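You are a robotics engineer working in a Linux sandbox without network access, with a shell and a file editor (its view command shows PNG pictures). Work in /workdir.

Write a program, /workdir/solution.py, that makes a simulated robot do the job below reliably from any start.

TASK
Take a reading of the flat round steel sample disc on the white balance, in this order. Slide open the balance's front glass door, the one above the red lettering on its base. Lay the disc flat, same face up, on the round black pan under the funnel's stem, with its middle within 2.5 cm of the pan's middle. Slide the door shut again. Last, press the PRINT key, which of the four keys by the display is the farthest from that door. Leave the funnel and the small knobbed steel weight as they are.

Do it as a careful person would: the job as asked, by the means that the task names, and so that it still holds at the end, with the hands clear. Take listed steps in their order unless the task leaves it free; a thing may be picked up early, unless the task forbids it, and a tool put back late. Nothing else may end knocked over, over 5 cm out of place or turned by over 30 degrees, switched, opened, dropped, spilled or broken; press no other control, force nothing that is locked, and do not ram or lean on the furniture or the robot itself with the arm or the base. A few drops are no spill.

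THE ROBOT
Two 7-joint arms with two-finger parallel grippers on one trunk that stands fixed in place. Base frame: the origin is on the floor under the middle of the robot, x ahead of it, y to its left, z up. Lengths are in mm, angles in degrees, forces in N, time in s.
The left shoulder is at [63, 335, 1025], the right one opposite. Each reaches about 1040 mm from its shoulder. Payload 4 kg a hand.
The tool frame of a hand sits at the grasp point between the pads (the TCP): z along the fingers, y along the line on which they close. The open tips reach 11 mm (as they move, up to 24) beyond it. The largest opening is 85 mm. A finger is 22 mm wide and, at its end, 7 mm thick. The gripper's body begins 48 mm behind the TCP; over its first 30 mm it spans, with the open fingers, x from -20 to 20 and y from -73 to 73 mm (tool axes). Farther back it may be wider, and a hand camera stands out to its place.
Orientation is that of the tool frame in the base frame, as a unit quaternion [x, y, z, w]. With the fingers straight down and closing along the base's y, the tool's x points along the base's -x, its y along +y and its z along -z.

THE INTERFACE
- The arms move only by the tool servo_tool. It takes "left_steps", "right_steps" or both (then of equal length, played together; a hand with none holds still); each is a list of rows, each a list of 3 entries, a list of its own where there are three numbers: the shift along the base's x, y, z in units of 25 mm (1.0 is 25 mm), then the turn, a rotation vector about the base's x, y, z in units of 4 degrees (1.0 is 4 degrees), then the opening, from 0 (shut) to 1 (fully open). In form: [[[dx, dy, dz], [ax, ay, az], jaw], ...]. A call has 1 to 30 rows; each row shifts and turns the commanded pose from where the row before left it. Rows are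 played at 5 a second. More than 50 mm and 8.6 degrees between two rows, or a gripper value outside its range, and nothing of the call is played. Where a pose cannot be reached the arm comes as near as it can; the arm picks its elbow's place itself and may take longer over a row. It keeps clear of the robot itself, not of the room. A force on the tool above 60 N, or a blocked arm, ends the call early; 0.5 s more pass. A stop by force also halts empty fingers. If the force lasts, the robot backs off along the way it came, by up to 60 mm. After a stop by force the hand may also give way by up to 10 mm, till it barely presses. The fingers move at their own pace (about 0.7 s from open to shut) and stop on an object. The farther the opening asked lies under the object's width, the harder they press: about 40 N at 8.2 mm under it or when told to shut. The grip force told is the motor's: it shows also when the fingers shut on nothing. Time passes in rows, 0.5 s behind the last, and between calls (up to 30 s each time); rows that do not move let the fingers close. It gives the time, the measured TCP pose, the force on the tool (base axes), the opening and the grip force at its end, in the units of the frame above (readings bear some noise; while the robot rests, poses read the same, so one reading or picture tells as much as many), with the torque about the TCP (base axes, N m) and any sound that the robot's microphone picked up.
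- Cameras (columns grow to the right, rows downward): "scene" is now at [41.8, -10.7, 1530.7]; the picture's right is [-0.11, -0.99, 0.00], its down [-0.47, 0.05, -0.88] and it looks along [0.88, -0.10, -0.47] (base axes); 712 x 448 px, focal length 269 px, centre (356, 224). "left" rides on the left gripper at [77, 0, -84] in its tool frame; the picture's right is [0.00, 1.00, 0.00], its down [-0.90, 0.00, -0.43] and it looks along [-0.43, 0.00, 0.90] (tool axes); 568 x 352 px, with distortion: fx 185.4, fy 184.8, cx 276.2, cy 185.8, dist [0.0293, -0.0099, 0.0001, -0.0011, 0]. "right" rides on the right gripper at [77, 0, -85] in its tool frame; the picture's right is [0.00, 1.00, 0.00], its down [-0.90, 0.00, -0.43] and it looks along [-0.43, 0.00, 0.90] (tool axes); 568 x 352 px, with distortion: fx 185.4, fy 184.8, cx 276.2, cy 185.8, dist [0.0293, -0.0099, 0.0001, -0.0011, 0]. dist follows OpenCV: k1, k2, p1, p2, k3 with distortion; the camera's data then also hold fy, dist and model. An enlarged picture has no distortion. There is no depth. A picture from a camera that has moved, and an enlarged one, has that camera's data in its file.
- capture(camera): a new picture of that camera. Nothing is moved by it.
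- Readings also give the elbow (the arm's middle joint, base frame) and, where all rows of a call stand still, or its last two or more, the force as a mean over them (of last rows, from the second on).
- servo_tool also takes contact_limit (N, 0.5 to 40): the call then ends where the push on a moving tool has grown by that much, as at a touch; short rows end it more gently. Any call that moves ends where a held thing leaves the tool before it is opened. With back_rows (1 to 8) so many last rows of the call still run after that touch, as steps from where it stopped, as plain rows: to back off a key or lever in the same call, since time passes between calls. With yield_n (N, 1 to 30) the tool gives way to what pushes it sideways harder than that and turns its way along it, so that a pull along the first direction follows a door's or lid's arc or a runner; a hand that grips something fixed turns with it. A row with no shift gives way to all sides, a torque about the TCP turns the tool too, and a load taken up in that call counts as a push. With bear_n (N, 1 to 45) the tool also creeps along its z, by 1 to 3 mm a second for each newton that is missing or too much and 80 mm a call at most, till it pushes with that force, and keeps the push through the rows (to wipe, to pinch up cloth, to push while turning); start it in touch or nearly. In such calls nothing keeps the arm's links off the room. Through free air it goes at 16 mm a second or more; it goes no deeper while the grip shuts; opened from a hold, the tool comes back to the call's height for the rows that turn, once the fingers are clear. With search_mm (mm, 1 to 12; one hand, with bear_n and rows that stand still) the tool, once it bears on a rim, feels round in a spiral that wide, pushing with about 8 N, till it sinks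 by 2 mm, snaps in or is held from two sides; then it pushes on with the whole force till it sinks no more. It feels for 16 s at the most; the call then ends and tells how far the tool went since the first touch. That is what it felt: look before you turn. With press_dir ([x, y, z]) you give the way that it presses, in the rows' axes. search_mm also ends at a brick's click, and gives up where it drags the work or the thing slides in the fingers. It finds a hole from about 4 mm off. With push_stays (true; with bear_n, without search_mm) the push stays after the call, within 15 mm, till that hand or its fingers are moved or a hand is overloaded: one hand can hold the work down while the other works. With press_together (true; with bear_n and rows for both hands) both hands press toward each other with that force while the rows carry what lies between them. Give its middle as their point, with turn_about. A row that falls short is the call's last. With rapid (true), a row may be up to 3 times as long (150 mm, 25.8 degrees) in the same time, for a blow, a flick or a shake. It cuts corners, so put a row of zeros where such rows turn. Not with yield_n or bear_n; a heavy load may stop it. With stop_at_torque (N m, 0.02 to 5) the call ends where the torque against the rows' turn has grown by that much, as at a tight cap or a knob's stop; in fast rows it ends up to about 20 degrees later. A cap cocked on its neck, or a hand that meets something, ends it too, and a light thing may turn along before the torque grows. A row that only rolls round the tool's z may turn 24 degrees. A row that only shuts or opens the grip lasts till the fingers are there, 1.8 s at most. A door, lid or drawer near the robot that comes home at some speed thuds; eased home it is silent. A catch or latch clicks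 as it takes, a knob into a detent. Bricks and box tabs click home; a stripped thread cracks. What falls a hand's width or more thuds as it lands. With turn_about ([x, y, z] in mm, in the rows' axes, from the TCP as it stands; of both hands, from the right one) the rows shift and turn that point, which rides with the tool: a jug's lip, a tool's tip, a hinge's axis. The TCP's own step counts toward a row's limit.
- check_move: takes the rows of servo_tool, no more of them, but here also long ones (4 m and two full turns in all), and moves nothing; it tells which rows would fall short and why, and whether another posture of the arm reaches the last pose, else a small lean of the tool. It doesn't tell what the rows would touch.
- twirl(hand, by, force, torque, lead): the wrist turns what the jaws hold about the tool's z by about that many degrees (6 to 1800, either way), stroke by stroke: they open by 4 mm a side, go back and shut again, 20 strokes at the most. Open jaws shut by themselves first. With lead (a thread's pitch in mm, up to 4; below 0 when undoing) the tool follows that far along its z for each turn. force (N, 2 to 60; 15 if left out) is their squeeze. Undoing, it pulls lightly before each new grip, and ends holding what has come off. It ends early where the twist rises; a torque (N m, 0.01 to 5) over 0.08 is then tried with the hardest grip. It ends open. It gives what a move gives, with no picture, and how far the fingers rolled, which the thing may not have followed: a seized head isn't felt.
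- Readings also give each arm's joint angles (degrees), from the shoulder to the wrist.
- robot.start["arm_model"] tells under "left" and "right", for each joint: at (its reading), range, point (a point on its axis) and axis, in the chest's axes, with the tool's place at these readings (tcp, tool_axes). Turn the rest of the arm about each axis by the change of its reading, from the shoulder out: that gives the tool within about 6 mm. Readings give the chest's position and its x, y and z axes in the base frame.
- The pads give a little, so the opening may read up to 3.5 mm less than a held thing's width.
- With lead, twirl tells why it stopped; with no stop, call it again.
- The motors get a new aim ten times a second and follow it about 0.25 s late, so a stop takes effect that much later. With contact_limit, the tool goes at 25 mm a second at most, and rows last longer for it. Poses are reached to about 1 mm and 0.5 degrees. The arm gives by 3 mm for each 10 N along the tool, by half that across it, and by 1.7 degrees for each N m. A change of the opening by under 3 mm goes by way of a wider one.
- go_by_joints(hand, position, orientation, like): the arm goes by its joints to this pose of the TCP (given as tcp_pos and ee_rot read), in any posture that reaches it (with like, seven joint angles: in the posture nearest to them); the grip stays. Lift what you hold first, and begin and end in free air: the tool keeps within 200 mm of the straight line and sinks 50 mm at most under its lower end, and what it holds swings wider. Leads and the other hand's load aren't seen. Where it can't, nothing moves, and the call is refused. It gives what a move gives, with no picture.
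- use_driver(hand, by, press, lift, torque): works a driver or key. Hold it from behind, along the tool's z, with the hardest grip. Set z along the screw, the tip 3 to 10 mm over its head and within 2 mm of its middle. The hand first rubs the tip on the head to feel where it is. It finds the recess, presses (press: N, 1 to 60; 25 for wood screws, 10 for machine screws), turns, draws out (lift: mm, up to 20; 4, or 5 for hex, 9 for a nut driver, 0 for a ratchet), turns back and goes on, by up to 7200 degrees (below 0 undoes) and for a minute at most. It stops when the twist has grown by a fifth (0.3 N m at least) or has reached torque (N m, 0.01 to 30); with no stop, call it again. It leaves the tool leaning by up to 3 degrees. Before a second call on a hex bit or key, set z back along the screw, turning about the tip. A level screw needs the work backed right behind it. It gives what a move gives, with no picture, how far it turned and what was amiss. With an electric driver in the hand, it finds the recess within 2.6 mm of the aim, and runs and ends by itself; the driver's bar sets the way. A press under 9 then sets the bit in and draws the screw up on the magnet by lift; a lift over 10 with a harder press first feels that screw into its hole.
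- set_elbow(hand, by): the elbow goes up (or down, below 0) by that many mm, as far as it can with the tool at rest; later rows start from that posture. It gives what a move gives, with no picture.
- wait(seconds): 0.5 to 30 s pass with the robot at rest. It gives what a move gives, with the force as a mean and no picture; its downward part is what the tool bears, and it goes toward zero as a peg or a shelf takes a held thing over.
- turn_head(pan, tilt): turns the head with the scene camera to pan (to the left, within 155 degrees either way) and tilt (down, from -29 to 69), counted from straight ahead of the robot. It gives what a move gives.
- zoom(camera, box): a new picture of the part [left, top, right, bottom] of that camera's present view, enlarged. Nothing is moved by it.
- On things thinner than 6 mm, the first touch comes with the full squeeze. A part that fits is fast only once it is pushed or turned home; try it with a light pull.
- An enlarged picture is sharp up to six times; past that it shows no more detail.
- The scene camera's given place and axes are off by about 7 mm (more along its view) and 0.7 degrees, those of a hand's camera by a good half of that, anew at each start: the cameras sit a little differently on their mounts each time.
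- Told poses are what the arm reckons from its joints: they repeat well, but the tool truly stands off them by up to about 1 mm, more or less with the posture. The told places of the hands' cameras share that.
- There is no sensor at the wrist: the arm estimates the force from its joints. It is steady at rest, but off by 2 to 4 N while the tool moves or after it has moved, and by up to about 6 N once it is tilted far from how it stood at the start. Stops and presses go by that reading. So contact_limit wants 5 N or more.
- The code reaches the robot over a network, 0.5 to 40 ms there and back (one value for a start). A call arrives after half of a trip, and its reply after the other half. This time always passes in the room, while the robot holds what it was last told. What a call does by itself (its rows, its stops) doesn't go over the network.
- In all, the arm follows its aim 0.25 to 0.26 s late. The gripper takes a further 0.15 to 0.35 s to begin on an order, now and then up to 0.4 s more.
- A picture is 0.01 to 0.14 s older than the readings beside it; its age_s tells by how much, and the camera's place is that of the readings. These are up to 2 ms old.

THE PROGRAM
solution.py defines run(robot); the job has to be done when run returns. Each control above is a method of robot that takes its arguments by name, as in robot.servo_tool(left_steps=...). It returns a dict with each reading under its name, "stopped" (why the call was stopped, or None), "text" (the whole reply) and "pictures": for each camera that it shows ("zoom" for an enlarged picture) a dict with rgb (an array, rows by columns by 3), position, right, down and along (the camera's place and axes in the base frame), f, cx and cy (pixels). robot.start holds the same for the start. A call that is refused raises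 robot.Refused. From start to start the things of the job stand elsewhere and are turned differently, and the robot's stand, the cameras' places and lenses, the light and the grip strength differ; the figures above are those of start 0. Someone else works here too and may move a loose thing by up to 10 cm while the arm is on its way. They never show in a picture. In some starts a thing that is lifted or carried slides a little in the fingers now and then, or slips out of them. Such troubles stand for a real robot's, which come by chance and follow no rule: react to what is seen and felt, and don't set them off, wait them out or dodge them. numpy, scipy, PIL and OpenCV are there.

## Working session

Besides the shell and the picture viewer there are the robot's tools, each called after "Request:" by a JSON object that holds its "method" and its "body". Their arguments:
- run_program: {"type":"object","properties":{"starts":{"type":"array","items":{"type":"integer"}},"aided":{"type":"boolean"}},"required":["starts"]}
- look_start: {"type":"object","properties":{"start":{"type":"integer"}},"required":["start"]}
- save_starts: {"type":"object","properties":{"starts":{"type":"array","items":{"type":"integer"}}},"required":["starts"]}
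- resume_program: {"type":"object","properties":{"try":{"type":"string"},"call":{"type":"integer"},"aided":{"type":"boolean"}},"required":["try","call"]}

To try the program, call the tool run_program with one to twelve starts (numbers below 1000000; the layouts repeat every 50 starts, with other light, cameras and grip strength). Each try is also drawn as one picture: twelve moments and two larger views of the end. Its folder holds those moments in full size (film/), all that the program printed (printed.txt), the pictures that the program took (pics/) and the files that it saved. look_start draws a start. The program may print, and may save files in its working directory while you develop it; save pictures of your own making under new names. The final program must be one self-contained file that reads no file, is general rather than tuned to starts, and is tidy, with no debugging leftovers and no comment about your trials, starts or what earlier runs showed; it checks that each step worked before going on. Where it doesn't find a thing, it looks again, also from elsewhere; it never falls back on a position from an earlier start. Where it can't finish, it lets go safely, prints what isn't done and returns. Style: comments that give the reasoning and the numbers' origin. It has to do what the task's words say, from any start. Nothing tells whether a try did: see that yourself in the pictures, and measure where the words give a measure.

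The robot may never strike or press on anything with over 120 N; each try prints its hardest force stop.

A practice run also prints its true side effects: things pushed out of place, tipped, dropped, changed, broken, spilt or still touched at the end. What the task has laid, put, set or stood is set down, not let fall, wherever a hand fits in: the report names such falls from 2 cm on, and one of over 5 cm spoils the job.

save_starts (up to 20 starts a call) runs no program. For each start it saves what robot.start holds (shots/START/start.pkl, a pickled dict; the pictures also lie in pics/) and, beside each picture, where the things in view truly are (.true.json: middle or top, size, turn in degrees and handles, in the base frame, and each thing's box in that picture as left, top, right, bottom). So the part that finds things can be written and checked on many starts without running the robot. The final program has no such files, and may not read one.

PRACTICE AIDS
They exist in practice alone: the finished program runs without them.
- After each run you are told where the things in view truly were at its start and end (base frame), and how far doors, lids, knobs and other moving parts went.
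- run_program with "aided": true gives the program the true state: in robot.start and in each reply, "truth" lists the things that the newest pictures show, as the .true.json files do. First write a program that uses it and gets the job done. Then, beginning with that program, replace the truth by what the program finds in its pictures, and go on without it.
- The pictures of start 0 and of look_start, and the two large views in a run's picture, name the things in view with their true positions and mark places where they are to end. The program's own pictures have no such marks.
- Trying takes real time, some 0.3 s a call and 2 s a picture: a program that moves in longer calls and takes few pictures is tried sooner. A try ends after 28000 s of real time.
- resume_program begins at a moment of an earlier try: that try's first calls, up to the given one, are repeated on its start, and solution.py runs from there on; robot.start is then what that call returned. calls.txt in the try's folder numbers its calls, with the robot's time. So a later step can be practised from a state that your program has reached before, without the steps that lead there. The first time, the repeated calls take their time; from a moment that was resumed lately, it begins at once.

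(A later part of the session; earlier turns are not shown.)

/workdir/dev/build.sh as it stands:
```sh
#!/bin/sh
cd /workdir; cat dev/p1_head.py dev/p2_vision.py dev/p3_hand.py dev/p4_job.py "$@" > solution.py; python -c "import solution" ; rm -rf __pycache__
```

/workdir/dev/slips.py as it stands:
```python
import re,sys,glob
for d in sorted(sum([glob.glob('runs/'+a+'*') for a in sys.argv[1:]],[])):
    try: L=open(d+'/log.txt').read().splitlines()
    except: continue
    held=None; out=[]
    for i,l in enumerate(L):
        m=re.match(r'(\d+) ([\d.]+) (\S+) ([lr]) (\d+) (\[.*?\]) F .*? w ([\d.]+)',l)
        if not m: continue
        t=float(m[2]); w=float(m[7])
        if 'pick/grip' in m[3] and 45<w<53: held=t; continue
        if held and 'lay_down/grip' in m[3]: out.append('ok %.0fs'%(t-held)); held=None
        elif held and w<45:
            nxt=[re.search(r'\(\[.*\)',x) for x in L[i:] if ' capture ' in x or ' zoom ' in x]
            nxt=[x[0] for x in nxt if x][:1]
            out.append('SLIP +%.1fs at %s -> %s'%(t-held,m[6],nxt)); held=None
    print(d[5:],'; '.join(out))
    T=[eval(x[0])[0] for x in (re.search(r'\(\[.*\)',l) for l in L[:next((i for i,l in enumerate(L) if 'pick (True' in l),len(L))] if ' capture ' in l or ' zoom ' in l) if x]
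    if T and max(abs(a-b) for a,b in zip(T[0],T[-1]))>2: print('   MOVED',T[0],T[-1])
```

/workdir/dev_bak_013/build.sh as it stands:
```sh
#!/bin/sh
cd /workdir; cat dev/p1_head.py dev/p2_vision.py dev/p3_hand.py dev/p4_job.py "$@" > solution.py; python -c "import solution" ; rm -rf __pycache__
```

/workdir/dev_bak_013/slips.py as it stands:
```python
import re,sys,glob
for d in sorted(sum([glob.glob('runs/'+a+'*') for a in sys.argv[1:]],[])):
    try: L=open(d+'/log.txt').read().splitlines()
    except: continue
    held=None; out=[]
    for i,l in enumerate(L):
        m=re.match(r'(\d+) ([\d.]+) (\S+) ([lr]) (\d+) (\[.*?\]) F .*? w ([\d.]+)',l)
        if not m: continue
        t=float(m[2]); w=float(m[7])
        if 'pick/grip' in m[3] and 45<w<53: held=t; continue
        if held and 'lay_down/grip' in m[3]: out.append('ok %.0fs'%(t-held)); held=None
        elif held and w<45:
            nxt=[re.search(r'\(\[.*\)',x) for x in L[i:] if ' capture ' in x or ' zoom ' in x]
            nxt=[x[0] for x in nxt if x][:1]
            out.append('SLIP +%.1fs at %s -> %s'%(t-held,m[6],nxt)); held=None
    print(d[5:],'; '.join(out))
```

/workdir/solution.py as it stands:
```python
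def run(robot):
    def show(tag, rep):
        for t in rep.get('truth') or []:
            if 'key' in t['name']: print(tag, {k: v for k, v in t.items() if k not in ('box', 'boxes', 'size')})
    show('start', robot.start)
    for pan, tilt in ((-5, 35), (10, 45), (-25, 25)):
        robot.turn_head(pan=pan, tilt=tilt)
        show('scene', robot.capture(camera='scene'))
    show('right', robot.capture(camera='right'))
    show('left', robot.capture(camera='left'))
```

Request:
{"method": "resume_program", "body": {"try": "017_start127", "call": 91, "aided": true}}

```text
start 127: the program ran to its end; ended at 138 s after 8 calls; force stops 0; side effects: balance print is still touched; picture: runs/018_start127/film.png
truly, at the start (base frame, mm): balance front door middle [692.0, 120.0, 1099.0], slid to 0.0 (shut 0.0, open 160.0); steel sample disc middle [572.0, -141.0, 914.0], turned 102.0 degrees; middle of the weighing pan top [775.0, 116.0, 1006.0], turned -90.0 degrees; steel check weight middle [448.0, -200.0, 930.0], turned -90.0 degrees
truly, at the end (base frame, mm): balance front door middle [692.0, 120.0, 1099.0], slid to 0.0 (shut 0.0, open 160.0); steel sample disc middle [777.0, 114.0, 1010.0], turned 148.0 degrees; middle of the weighing pan top [775.0, 116.0, 1006.0], turned -90.0 degrees; balance calibrate key middle [807.0, -55.0, 959.0], slid to -0.0 (shut 0.0, open 2.0); balance power key middle [727.0, -55.0, 959.0], slid to -0.0 (shut 0.0, open 2.0); glass vial middle [960.0, -178.0, 942.0], turned -90.0 degrees; analytical balance middle [787.0, 92.0, 1072.0], turned -90.0 degrees; glass vial middle [960.0, -206.0, 942.0], turned -53.0 degrees; glass vial middle [993.0, -178.0, 942.0], turned 21.0 degrees; weighing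 pan middle [787.0, 129.0, 998.0], slid to 0.2 (shut 0.0, open 3.0); glass vial middle [959.0, -235.0, 942.0], turned -16.0 degrees; balance far door middle [884.0, 116.0, 1089.0], slid to 0.0 (shut 0.0, open 160.0); glass vial middle [992.0, -207.0, 942.0], turned 58.0 degrees; glass vial middle [1025.0, -179.0, 942.0], turned 132.0 degrees; glass vial middle [992.0, -235.0, 942.0], turned 95.0 degrees; glass vial middle [1025.0, -207.0, 942.0], turned 169.0 degrees
truly, parts that move: balance front door slides from 0 (shut) to 160 (open) mm: 0 at the start, 0 to 160 on the way, 0 at the end; sample number dial turns from 0 (shut) to 180 (open) degrees: 0 at the start, 0 to 0 on the way, 0 at the end; red stop button slides from 0 (shut) to 5 (open) mm: 0 at the start, 0 to 0 on the way, 0 at the end; balance power key slides from 0 (shut) to 2 (open) mm: -0 at the start, -0 to -0 on the way, -0 at the end; balance tare key slides from 0 (shut) to 2 (open) mm: -0 at the start, -0 to -0 on the way, -0 at the end; weighing pan slides from 0 (shut) to 3 (open) mm: 0 at the start, 0 to 0.2 on the way, 0.2 at the end; balance far door slides from 0 (shut) to 160 (open) mm: 0 at the start, 0 to 0 on the way, 0 at the end; balance calibrate key slides from 0 (shut) to 2 (open) mm: -0 at the start, -0 to -0 on the way, -0 at the end
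start {'name': 'balance tare key', 'centre': [767.0, -55.0, 959.0], 'handles': [[767.0, -56.0, 961.0]], 'moves': 'slides', 'axis': [0.0, 0.28, -0.96], 'now': -0.0, 'shut_open': [0.0, 2.0]}
start {'name': 'balance power key', 'centre': [727.0, -55.0, 959.0], 'handles': [[727.0, -56.0, 961.0]], 'moves': 'slides', 'axis': [0.0, 0.28, -0.96], 'now': -0.0, 'shut_open': [0.0, 2.0]}
scene {'name': 'balance tare key', 'centre': [767.0, -55.0, 959.0], 'handles': [[767.0, -56.0, 961.0]], 'moves': 'slides', 'axis': [0.0, 0.28, -0.96], 'now': -0.0, 'shut_open': [0.0, 2.0]}
scene {'name': 'balance power key', 'centre': [727.0, -55.0, 959.0], 'handles': [[727.0, -56.0, 961.0]], 'moves': 'slides', 'axis': [0.0, 0.28, -0.96], 'now': -0.0, 'shut_open': [0.0, 2.0]}
scene {'name': 'balance tare key', 'centre': [767.0, -55.0, 959.0], 'handles': [[767.0, -56.0, 961.0]], 'moves': 'slides', 'axis': [0.0, 0.28, -0.96], 'now': -0.0, 'shut_open': [0.0, 2.0]}
scene {'name': 'balance power key', 'centre': [727.0, -55.0, 959.0], 'handles': [[727.0, -56.0, 961.0]], 'moves': 'slides', 'axis': [0.0, 0.28, -0.96], 'now': -0.0, 'shut_open': [0.0, 2.0]}
scene {'name': 'balance tare key', 'centre': [767.0, -55.0, 959.0], 'handles': [[767.0, -56.0, 961.0]], 'moves': 'slides', 'axis': [0.0, 0.28, -0.96], 'now': -0.0, 'shut_open': [0.0, 2.0]}
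scene {'name': 'balance power key', 'centre': [727.0, -55.0, 959.0], 'handles': [[727.0, -56.0, 961.0]], 'moves': 'slides', 'axis': [0.0, 0.28, -0.96], 'now': -0.0, 'shut_open': [0.0, 2.0]}
right {'name': 'balance calibrate key', 'centre': [807.0, -55.0, 959.0], 'handles': [[807.0, -56.0, 961.0]], 'moves': 'slides', 'axis': [0.0, 0.28, -0.96], 'now': -0.0, 'shut_open': [0.0, 2.0]}
right {'name': 'balance power key', 'centre': [727.0, -55.0, 959.0], 'handles': [[727.0, -56.0, 961.0]], 'moves': 'slides', 'axis': [0.0, 0.28, -0.96], 'now': -0.0, 'shut_open': [0.0, 2.0]}
left {'name': 'balance calibrate key', 'centre': [807.0, -55.0, 959.0], 'handles': [[807.0, -56.0, 961.0]], 'moves': 'slides', 'axis': [0.0, 0.28, -0.96], 'now': -0.0, 'shut_open': [0.0, 2.0]}
left {'name': 'balance power key', 'centre': [727.0, -55.0, 959.0], 'handles': [[727.0, -56.0, 961.0]], 'moves': 'slides', 'axis': [0.0, 0.28, -0.96], 'now': -0.0, 'shut_open': [0.0, 2.0]}
```

```bash
cd /workdir; sh dev/build.sh dev/spy.py dev/stand.py
```

```text
(no output)
```

Request:
{"method": "run_program", "body": {"starts": [18,38], "aided": true}}

```text
start 18: the program ran to its end; ended at 342 s after 274 calls; force stops 0; side effects: none; picture: runs/019_start18/film.png
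truly, at the start (base frame, mm): balance front door middle [492.0, 120.0, 1099.0], slid to 0.0 (shut 0.0, open 160.0); steel sample disc middle [425.0, 22.0, 914.0], turned -20.0 degrees; middle of the weighing pan top [575.0, 116.0, 1006.0], turned -90.0 degrees; balance print key middle [647.0, -55.0, 959.0], slid to -0.0 (shut 0.0, open 2.0); steel check weight middle [330.0, -48.0, 930.0], turned -90.0 degrees; balance power key middle [527.0, -55.0, 959.0], slid to -0.0 (shut 0.0, open 2.0); weighing pan middle [587.0, 129.0, 998.0], slid to 0.0 (shut 0.0, open 3.0); analytical balance middle [587.0, 92.0, 1072.0], turned -90.0 degrees; balance tare key middle [567.0, -55.0, 959.0], slid to -0.0 (shut 0.0, open 2.0); analytical balance cord middle [428.0, 352.0, 919.0]; balance data plug middle [542.0, 274.0, 941.0], turned -90.0 degrees; balance calibrate key middle [607.0, -55.0, 959.0], slid to -0.0 (shut 0.0, open 2.0); balance far door middle [684.0, 117.0, 1089.0], slid to 0.0 (shut 0.0, open 160.0); analytical balance plug middle [445.0, 420.0, 922.0], turned -90.0 degrees; red stop button middle [387.0, 555.0, 1117.0], slid to 0.0 (shut 0.0, open 5.0); grey data lead middle [546.0, 406.0, 920.0]
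truly, at the end (base frame, mm): balance front door middle [492.0, 120.0, 1099.0], slid to 0.0 (shut 0.0, open 160.0); steel sample disc middle [577.0, 114.0, 1010.0], turned 9.0 degrees; balance power key middle [527.0, -55.0, 959.0], slid to -0.0 (shut 0.0, open 2.0); steel check weight middle [330.0, -48.0, 930.0], turned -90.0 degrees; analytical balance middle [587.0, 92.0, 1072.0], turned -90.0 degrees; weighing pan middle [587.0, 129.0, 998.0], slid to 0.2 (shut 0.0, open 3.0); acrylic cabinet door middle [558.0, -682.0, 1163.0], turned to 0.0 degrees (shut 0.0, open 100.0); balance far door middle [684.0, 117.0, 1089.0], slid to 0.0 (shut 0.0, open 160.0); glass vial middle [825.0, -179.0, 942.0], turned 132.0 degrees; balance data plug middle [542.0, 274.0, 941.0], turned -90.0 degrees; glass vial middle [825.0, -207.0, 942.0], turned 169.0 degrees; black vial rack middle [841.0, -207.0, 923.0], turned -91.0 degrees; glass vial middle [857.0, -236.0, 942.0], turned -43.0 degrees
truly, parts that move: balance front door slides from 0 (shut) to 160 (open) mm: 0 at the start, 0 to 160 on the way, 0 at the end; balance print key slides from 0 (shut) to 2 (open) mm: -0 at the start, -0 to -0 on the way, -0 at the end; balance power key slides from 0 (shut) to 2 (open) mm: -0 at the start, -0 to -0 on the way, -0 at the end; weighing pan slides from 0 (shut) to 3 (open) mm: 0 at the start, 0 to 0.4 on the way, 0.2 at the end; balance tare key slides from 0 (shut) to 2 (open) mm: -0 at the start, -0 to -0 on the way, -0 at the end; balance calibrate key slides from 0 (shut) to 2 (open) mm: -0 at the start, -0 to -0 on the way, -0 at the end; balance far door slides from 0 (shut) to 160 (open) mm: 0 at the start, 0 to 0 on the way, 0 at the end; red stop button slides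 from 0 (shut) to 5 (open) mm: 0 at the start, 0 to 0 on the way, 0 at the end
stood 4 ([-121.0, -27.0, 23.0], 59)
seen [-121.7, -28.0, 23.6]
toppled ([-132.0, -28.0, 4.0], 0)
The disc slipped out of the fingers.
The disc slipped out of the fingers.
Done.

start 38: the program ran to its end; ended at 389 s after 339 calls; force stops 0; side effects: none; picture: runs/019_start38/film.png
truly, at the start (base frame, mm): balance front door middle [642.0, 70.0, 1099.0], slid to 0.0 (shut 0.0, open 160.0); steel sample disc middle [383.0, 174.0, 914.0], turned -4.0 degrees; middle of the weighing pan top [725.0, 66.0, 1006.0], turned -90.0 degrees; steel check weight middle [480.0, -86.0, 930.0], turned -90.0 degrees; red stop button middle [537.0, 505.0, 1117.0], slid to 0.0 (shut 0.0, open 5.0); analytical balance cord middle [578.0, 302.0, 919.0]; balance power key middle [677.0, -105.0, 959.0], slid to -0.0 (shut 0.0, open 2.0); analytical balance plug middle [595.0, 370.0, 922.0], turned -90.0 degrees; balance tare key middle [717.0, -105.0, 959.0], slid to -0.0 (shut 0.0, open 2.0); balance data plug middle [692.0, 224.0, 941.0], turned -90.0 degrees
truly, at the end (base frame, mm): balance front door middle [642.0, 70.0, 1099.0], slid to 0.0 (shut 0.0, open 160.0); steel sample disc middle [725.0, 64.0, 1010.0], turned 135.0 degrees; middle of the weighing pan top [725.0, 66.0, 1006.0], turned -90.0 degrees; balance print key middle [797.0, -105.0, 959.0], slid to -0.0 (shut 0.0, open 2.0); balance power key middle [677.0, -105.0, 959.0], slid to -0.0 (shut 0.0, open 2.0); balance tare key middle [717.0, -105.0, 959.0], slid to -0.0 (shut 0.0, open 2.0); balance calibrate key middle [757.0, -105.0, 959.0], slid to -0.0 (shut 0.0, open 2.0); steel check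 weight middle [480.0, -86.0, 930.0], turned -90.0 degrees; sample number dial middle [495.0, 597.0, 1050.0], turned to 0.0 degrees (shut 0.0, open 180.0); analytical balance middle [737.0, 42.0, 1072.0], turned -90.0 degrees; red stop button middle [537.0, 505.0, 1117.0], slid to 0.0 (shut 0.0, open 5.0); weighing pan middle [737.0, 79.0, 998.0], slid to 0.2 (shut 0.0, open 3.0); control pendant plug middle [375.0, 550.0, 922.0], turned -90.0 degrees; control pendant cord middle [397.0, 532.0, 919.0]; balance far door middle [834.0, 66.0, 1089.0], slid to 0.0 (shut 0.0, open 160.0); glass vial middle [910.0, -228.0, 942.0], turned -90.0 degrees
truly, parts that move: balance front door slides from 0 (shut) to 160 (open) mm: 0 at the start, 0 to 160 on the way, 0 at the end; red stop button slides from 0 (shut) to 5 (open) mm: 0 at the start, 0 to 0 on the way, 0 at the end; balance power key slides from 0 (shut) to 2 (open) mm: -0 at the start, -0 to -0 on the way, -0 at the end; balance tare key slides from 0 (shut) to 2 (open) mm: -0 at the start, -0 to -0 on the way, -0 at the end; sample number dial turns from 0 (shut) to 180 (open) degrees: 0 at the start, 0 to 0 on the way, 0 at the end; balance print key slides from 0 (shut) to 2 (open) mm: -0 at the start, -0 to 1.5 on the way, -0 at the end; balance calibrate key slides from 0 (shut) to 2 (open) mm: -0 at the start, -0 to -0 on the way, -0 at the end; weighing pan slides from 0 (shut) to 3 (open) mm: 0 at the start, 0 to 0.4 on the way, 0.2 at the end
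stood -12 ([-137.0, -20.0, 4.0], 0)
The disc slipped out of the fingers.
The disc slipped out of the fingers.
stood 12 ([-137.0, -16.0, 4.0], 0)
The disc slipped out of the fingers.
The disc slipped out of the fingers.
The disc slipped out of the fingers.
Done.
```

```bash
cd /workdir; python dev/slips.py 019 012 010 | cut -c1-900
```

```text
010_start10 
010_start16 
010_start18 
010_start2 
010_start25 
010_start33 
010_start39 
010_start42 
010_start43 
010_start46 
010_start5 
010_start7 
012_start1 ok 10s; ok 10s
012_start17 SLIP +1.9s at [-175.2, -412.3, 36.1] -> ['([472.0, -293.0, 914.0], 0)']; ok 14s
012_start23 ok 12s; ok 10s
   MOVED [188.0, 62.0, 914.0] [203.0, 147.0, 914.0]
012_start24 SLIP +4.1s at [-223.5, -143.9, 35.0] -> ['([651.0, -77.0, 914.0], 0)']; SLIP +3.0s at [-224.1, -146.4, 36.2] -> ['([664.0, -30.0, 914.0], 0)']; ok 12s
012_start26 ok 17s; ok 10s
012_start29 SLIP +7.2s at [-77.0, -16.2, 126.4] -> ['([537.0, 65.0, 986.0], 0)']
012_start35 SLIP +2.8s at [-175.9, -14.8, 35.9] -> ['([471.0, 64.0, 914.0], 0)']; ok 10s
012_start36 ok 14s
012_start38 ok 12s
012_start44 ok 9s; ok 10s
012_start57 ok 15s
012_start75 ok 13s
019_start18 ok 10s; SLIP +29.2s at [-180.0, -27.5, 99.8] -> ['([455.0, 100.0, 914.0], 0)']; ok 8s; SLIP +6.2s at [-174.4, -36.2, 50.3] -> ['([445.0, 95.0, 914.0], 0)']; ok 12s; SLIP +4.1s at [-217.7, -21.5, 76.8] -> ['([441.0, 103.0, 914.0], 0)']; ok 12s
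019_start38 ok 13s; SLIP +4.6s at [-229.9, -40.8, 34.9] -> ['([551.0, 52.0, 914.0], 0)']; ok 12s; SLIP +4.5s at [-163.2, -14.5, 109.4] -> ['([578.0, 87.0, 914.0], 0)']; SLIP +4.7s at [-160.8, -15.4, 127.1] -> ['([578.0, 59.0, 914.0], 0)']; SLIP +5.5s at [-161.1, -15.1, 126.6] -> ['([583.0, 64.0, 914.0], 0)']; ok 9s
```

```bash
cd /workdir; grep -n -E "pick|carry|lay_down|put" runs/019_start38/log.txt | grep -v -E "zoom|check" | tail -62 | cut -c1-200 | sed 's/ J \[[^]]*\]//'
```

```text
244:    plan_pick ('right', [0.0, 0.0, 25.0], 'lift', 15, False)
245:218 243.3 move_disc/pick/grip r 1 [-145.3, -15.2, 98.9] F [-1.6, 0.5, 1.0] w 68.0  
246:219 244.0 move_disc/pick/creep r 1 [-145.3, -15.2, 99.0] F [-1.3, 0.4, 0.6] w 68.0  
249:221 247.4 move_disc/pick/creep r 14 [-146.1, -13.3, 29.8] F [-0.9, -0.3, 0.0] w 68.0  
252:223 248.2 pick/feel_table/move r 1 [-146.4, -14.8, 27.1] F [-0.6, -2.0, 0.9] w 68.0  
253:224 250.4 pick/feel_table/touch r 13 [-146.6, -14.5, 17.9] F [-1.1, -0.4, 1.7] w 68.0  stopped in row 8 (right hand): the force on the tool changed by as much as 
254:225 251.1 pick/feel_table/move r 1 [-146.6, -14.5, 20.3] F [-2.5, -0.8, 0.6] w 68.0  
257:227 252.9 move_disc/pick/grip r 1 [-146.5, -14.6, 20.4] F [-1.1, -0.8, 0.2] w 49.0  
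258:    pick (True, [736.5, 78.5, 910.9])
259:228 253.7 move_disc/carry/move r 1 [-144.3, -15.9, 33.7] F [-1.3, -0.6, -0.3] w 49.0  
260:229 254.8 move_disc/carry/move r 3 [-175.0, -15.6, 34.6] F [-0.3, -0.5, -1.3] w 49.0  
261:230 255.5 move_disc/carry/move r 1 [-175.0, -14.7, 33.9] F [-1.1, -1.1, -1.2] w 49.0  
262:231 257.4 put_on_pan/carry/move r 7 [-163.2, -14.5, 109.4] F [-1.0, -0.4, -0.8] w 17.1  stopped in row 7 (right hand): the held thing left the tool; the commanded 
263:232 258.9 put_on_pan/carry/grip r 1 [-163.5, -14.7, 107.8] F [-0.4, 0.4, -1.0] w 58.5  
271:240 266.5 move_disc/plan_pick/move r 7 [-166.9, 9.9, 98.6] F [1.3, -0.3, 0.6] w 85.1  
272:    plan_pick ('right', [0.0, 0.0, 25.0], 'lift', 15, False)
273:241 267.6 move_disc/pick/grip r 1 [-166.9, 9.9, 98.5] F [1.7, -1.0, -0.3] w 68.4  
274:242 268.4 move_disc/pick/creep r 1 [-166.9, 9.9, 98.5] F [1.7, -0.7, 0.0] w 68.4  
277:244 271.7 move_disc/pick/creep r 14 [-167.5, 9.5, 29.0] F [-0.7, 0.1, 0.7] w 68.4  
280:246 272.5 pick/feel_table/move r 1 [-167.4, 9.2, 25.1] F [0.0, 2.3, -0.2] w 68.4  
281:247 273.2 pick/feel_table/move r 1 [-168.6, 10.6, 28.0] F [-0.8, 0.0, -0.8] w 68.4  
282:248 275.7 pick/feel_table/touch r 13 [-168.1, 10.7, 17.2] F [-0.1, 0.0, 2.4] w 68.4  stopped in row 10 (right hand): the force on the tool changed by as much as wa
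283:249 276.4 pick/feel_table/move r 1 [-168.1, 10.4, 20.3] F [1.1, 1.0, -0.3] w 68.4  
286:251 278.3 move_disc/pick/grip r 1 [-168.2, 10.4, 20.5] F [1.6, 2.0, -1.3] w 49.0  
287:    pick (True, [736.5, 78.5, 911.0])
288:252 279.0 move_disc/carry/move r 1 [-166.0, 8.8, 33.9] F [-0.9, 0.6, -1.1] w 49.0  
289:253 279.7 move_disc/carry/move r 1 [-175.8, 9.4, 34.8] F [-0.4, 0.6, -1.3] w 49.0  
290:254 280.6 move_disc/carry/move r 2 [-175.5, -15.5, 34.7] F [0.6, 1.8, -0.6] w 49.0  
291:255 283.0 put_on_pan/carry/move r 7 [-160.8, -15.4, 127.1] F [0.5, 0.3, -2.7] w 0.0  stopped in row 7 (right hand): the held thing left the tool; the commanded pos
292:256 284.3 put_on_pan/carry/grip r 1 [-160.9, -15.4, 127.1] F [0.0, 0.2, -2.0] w 58.1  
300:264 291.3 move_disc/plan_pick/move r 7 [-166.6, -15.5, 100.5] F [-1.8, 0.4, 0.5] w 85.1  
301:    plan_pick ('right', [-15.0, 0.0, 25.0], 'lift', 15, False)
302:265 292.4 move_disc/pick/grip r 1 [-166.5, -15.7, 99.9] F [-1.2, 0.2, 0.2] w 68.0  
303:266 293.1 move_disc/pick/creep r 1 [-166.5, -15.7, 100.0] F [-1.1, 0.5, -0.4] w 68.0  
306:268 296.5 move_disc/pick/creep r 14 [-167.9, -16.1, 30.8] F [0.2, 1.3, -0.6] w 68.0  
309:270 297.3 pick/feel_table/move r 1 [-168.6, -16.1, 26.8] F [-0.8, 2.7, 0.8] w 68.0  
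310:271 299.5 pick/feel_table/touch r 13 [-168.1, -16.2, 17.3] F [-0.2, 0.8, 2.3] w 68.0  stopped in row 9 (right hand): the force on the tool changed by as much as was
311:272 300.2 pick/feel_table/move r 1 [-168.4, -16.0, 19.8] F [-1.1, 1.2, 0.1] w 68.0  
314:274 302.1 move_disc/pick/grip r 1 [-168.4, -15.9, 20.0] F [-1.9, 1.2, 1.0] w 49.0  
315:    pick (True, [736.5, 78.5, 911.2])
316:275 302.9 move_disc/carry/move r 1 [-166.5, -15.8, 34.7] F [-0.6, 1.0, -0.9] w 49.0  
317:276 303.6 move_disc/carry/move r 1 [-175.8, -15.3, 34.6] F [-0.1, -0.1, -1.0] w 49.0  
318:277 304.8 move_disc/carry/move r 3 [-176.1, -15.1, 34.3] F [-1.3, -1.1, -0.6] w 49.0  
319:278 307.6 put_on_pan/carry/move r 7 [-161.1, -15.1, 126.6] F [-0.2, 0.8, -0.5] w 0.0  stopped in row 7 (right hand): the held thing left the tool; the commanded po
320:279 309.1 put_on_pan/carry/grip r 1 [-161.2, -15.1, 126.5] F [-0.7, 0.2, -0.5] w 58.1  
328:287 317.1 move_disc/plan_pick/move r 7 [-162.8, -13.1, 100.2] F [0.0, 1.4, -1.1] w 84.7  
329:    plan_pick ('right', [0.0, 0.0, 25.0], 'lift', 15, False)
330:288 318.3 move_disc/pick/grip r 1 [-162.6, -13.5, 100.1] F [0.3, 1.4, -0.5] w 68.0  
331:289 319.0 move_disc/pick/creep r 1 [-162.6, -13.5, 100.2] F [0.3, 1.2, -0.3] w 68.0  
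334:291 322.3 move_disc/pick/creep r 14 [-163.3, -13.7, 31.6] F [0.2, -1.0, 0.0] w 68.0  
337:293 323.1 pick/feel_table/move r 1 [-164.7, -13.7, 27.4] F [-0.9, 1.9, 0.4] w 68.0  
338:294 325.5 pick/feel_table/touch r 13 [-164.0, -14.1, 17.1] F [0.1, -0.8, 1.0] w 68.0  stopped in row 10 (right hand): the force on the tool changed by as much as
339:295 326.2 pick/feel_table/move r 1 [-164.2, -14.1, 20.0] F [0.3, -0.6, -0.1] w 68.0  
342:297 327.9 move_disc/pick/grip r 1 [-164.3, -13.9, 20.2] F [0.3, -0.2, -0.7] w 49.0  
343:    pick (True, [736.5, 78.5, 911.2])
344:298 328.6 move_disc/carry/move r 1 [-162.3, -14.0, 34.0] F [1.7, 0.7, -3.4] w 49.0  
345:299 329.3 move_disc/carry/move r 1 [-176.1, -14.3, 34.9] F [-1.7, 1.8, -2.2] w 49.0  
346:300 330.1 move_disc/carry/move r 1 [-176.0, -15.1, 34.5] F [-1.4, -0.4, -1.7] w 49.0  
347:301 332.0 put_on_pan/carry/move r 7 [-161.1, -15.7, 126.7] F [-1.4, -1.5, -3.1] w 49.0  
350:303 333.5 lay_down/carry/move r 5 [-46.1, -15.1, 124.2] F [-2.3, 0.5, -2.1] w 49.0  
351:304 335.4 put_on_pan/lay_down/creep r 7 [-46.7, -15.0, 115.9] F [0.2, 0.8, 1.3] w 49.0  
352:305 336.6 put_on_pan/lay_down/grip r 1 [-47.0, -15.3, 114.6] F [-0.1, 0.3, 0.4] w 58.1  
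```

```bash
cd /workdir; grep -c thud runs/01[679]*/log.txt | tr '\n' ' '; echo; grep -B2 -A1 thud runs/01[67]*/log.txt | sed 's/ J \[[^]]*\]//; s/runs\///; s/\/log.txt//' | cut -c1-190 | head -50
```

```text
runs/016_start103/log.txt:0 runs/016_start104/log.txt:0 runs/016_start108/log.txt:0 runs/016_start109/log.txt:0 runs/016_start111/log.txt:0 runs/016_start112/log.txt:0 runs/016_start113/log.txt:0 runs/016_start114/log.txt:0 runs/016_start115/log.txt:0 runs/016_start119/log.txt:1 runs/016_start120/log.txt:0 runs/016_start129/log.txt:0 runs/017_start121/log.txt:0 runs/017_start122/log.txt:0 runs/017_start127/log.txt:0 runs/017_start128/log.txt:0 runs/017_start130/log.txt:0 runs/017_start131/log.txt:1 runs/017_start132/log.txt:0 runs/017_start134/log.txt:0 runs/017_start137/log.txt:0 runs/017_start140/log.txt:0 runs/017_start141/log.txt:0 runs/017_start145/log.txt:1 runs/019_start18/log.txt:0 runs/019_start38/log.txt:0 
016_start119-78 109.6 slide_door/creep r 30 [-124.9, -75.5, 159.8] F [1.3, -1.9, -5.3] w 23.8  
016_start119-79 110.7 slide_door/creep r 3 [-125.2, -89.4, 160.0] F [0.5, -1.2, -4.7] w 23.8  
016_start119:80 116.6 slide_door/touch r 30 [-125.5, -99.5, 160.0] F [1.8, -0.6, -4.5] w 24.1 thud stopped in row 27 (right hand): the force on the tool changed by as much as was asked; the
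016_start119-81 117.3 slide_door/move r 1 [-125.8, -92.2, 159.8] F [1.6, -2.3, -4.7] w 23.8  
--
017_start131-71 101.1 slide_door/creep r 30 [-125.4, -81.9, 160.9] F [-0.3, -0.4, 1.7] w 23.6  
017_start131-72 102.0 slide_door/creep r 2 [-125.8, -92.0, 160.9] F [-0.2, 0.0, 0.6] w 23.6  
017_start131:73 106.6 slide_door/touch r 30 [-125.5, -98.8, 160.7] F [0.4, 1.8, 0.9] w 24.0 thud stopped in row 20 (right hand): the force on the tool changed by as much as was asked; the
017_start131-74 107.3 slide_door/move r 1 [-125.4, -92.8, 160.6] F [1.1, -1.2, 1.6] w 23.6  
--
017_start145-75 109.1 slide_door/creep r 30 [-125.8, -80.6, 160.6] F [-1.0, 3.0, -1.9] w 24.5  
017_start145-76 110.0 slide_door/creep r 2 [-126.2, -89.7, 160.7] F [-0.5, 2.3, -2.3] w 24.5  
017_start145:77 115.6 slide_door/touch r 30 [-126.0, -99.5, 161.2] F [0.0, 3.9, -1.7] w 24.5 thud stopped in row 25 (right hand): the force on the tool changed by as much as was asked; the
017_start145-78 116.3 slide_door/move r 1 [-126.1, -91.4, 161.1] F [-0.9, 0.9, -1.8] w 23.9  
```

```bash
cd /workdir; sh dev/build.sh; wc solution.py; awk 'length>110{print FNR": "length}' solution.py | tr '\n' ' '; echo; python -m pyflakes solution.py 2>&1 | head; python - <<'EOF'
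import ast,re
src=open('solution.py').read(); t=ast.parse(src)
names=[]
for n in ast.walk(t):
    if isinstance(n,(ast.FunctionDef,ast.ClassDef)): names.append(n.name)
for n in t.body:
    if isinstance(n,ast.Assign):
        for x in ast.walk(n.targets[0]):
            if isinstance(x,ast.Name): names.append(x.id)
    if isinstance(n,(ast.Import,ast.ImportFrom)): names+= [a.asname or a.name for a in n.names]
print([n for n in names if len(re.findall(r'\b'+n+r'\b',src))<2])
EOF
grep -n -i -E "start|trial|run [0-9]|earlier|debug" solution.py
```

```text
 1117  6731 55216 solution.py
613: 113 656: 115 678: 114 697: 117 729: 111 874: 113 1069: 114 
python3.13: No module named pyflakes
['run']
241:def strokes(start, end, count):
243:    return start + np.subtract(end, start) * along[..., None]
386:        self.reply = robot.start
394:        self.first_picture = Picture(robot.start['pictures'][name], self.mount)
541:        """Close to where the hands start, tilted so that the camera sees the table."""
833:        start, end = self.balance.local([grasp[:3], goal[:3]])
834:        corner = shifted(grasp, self.balance.vector([min(0, end[0] - start[0]), 0, 0]))
```

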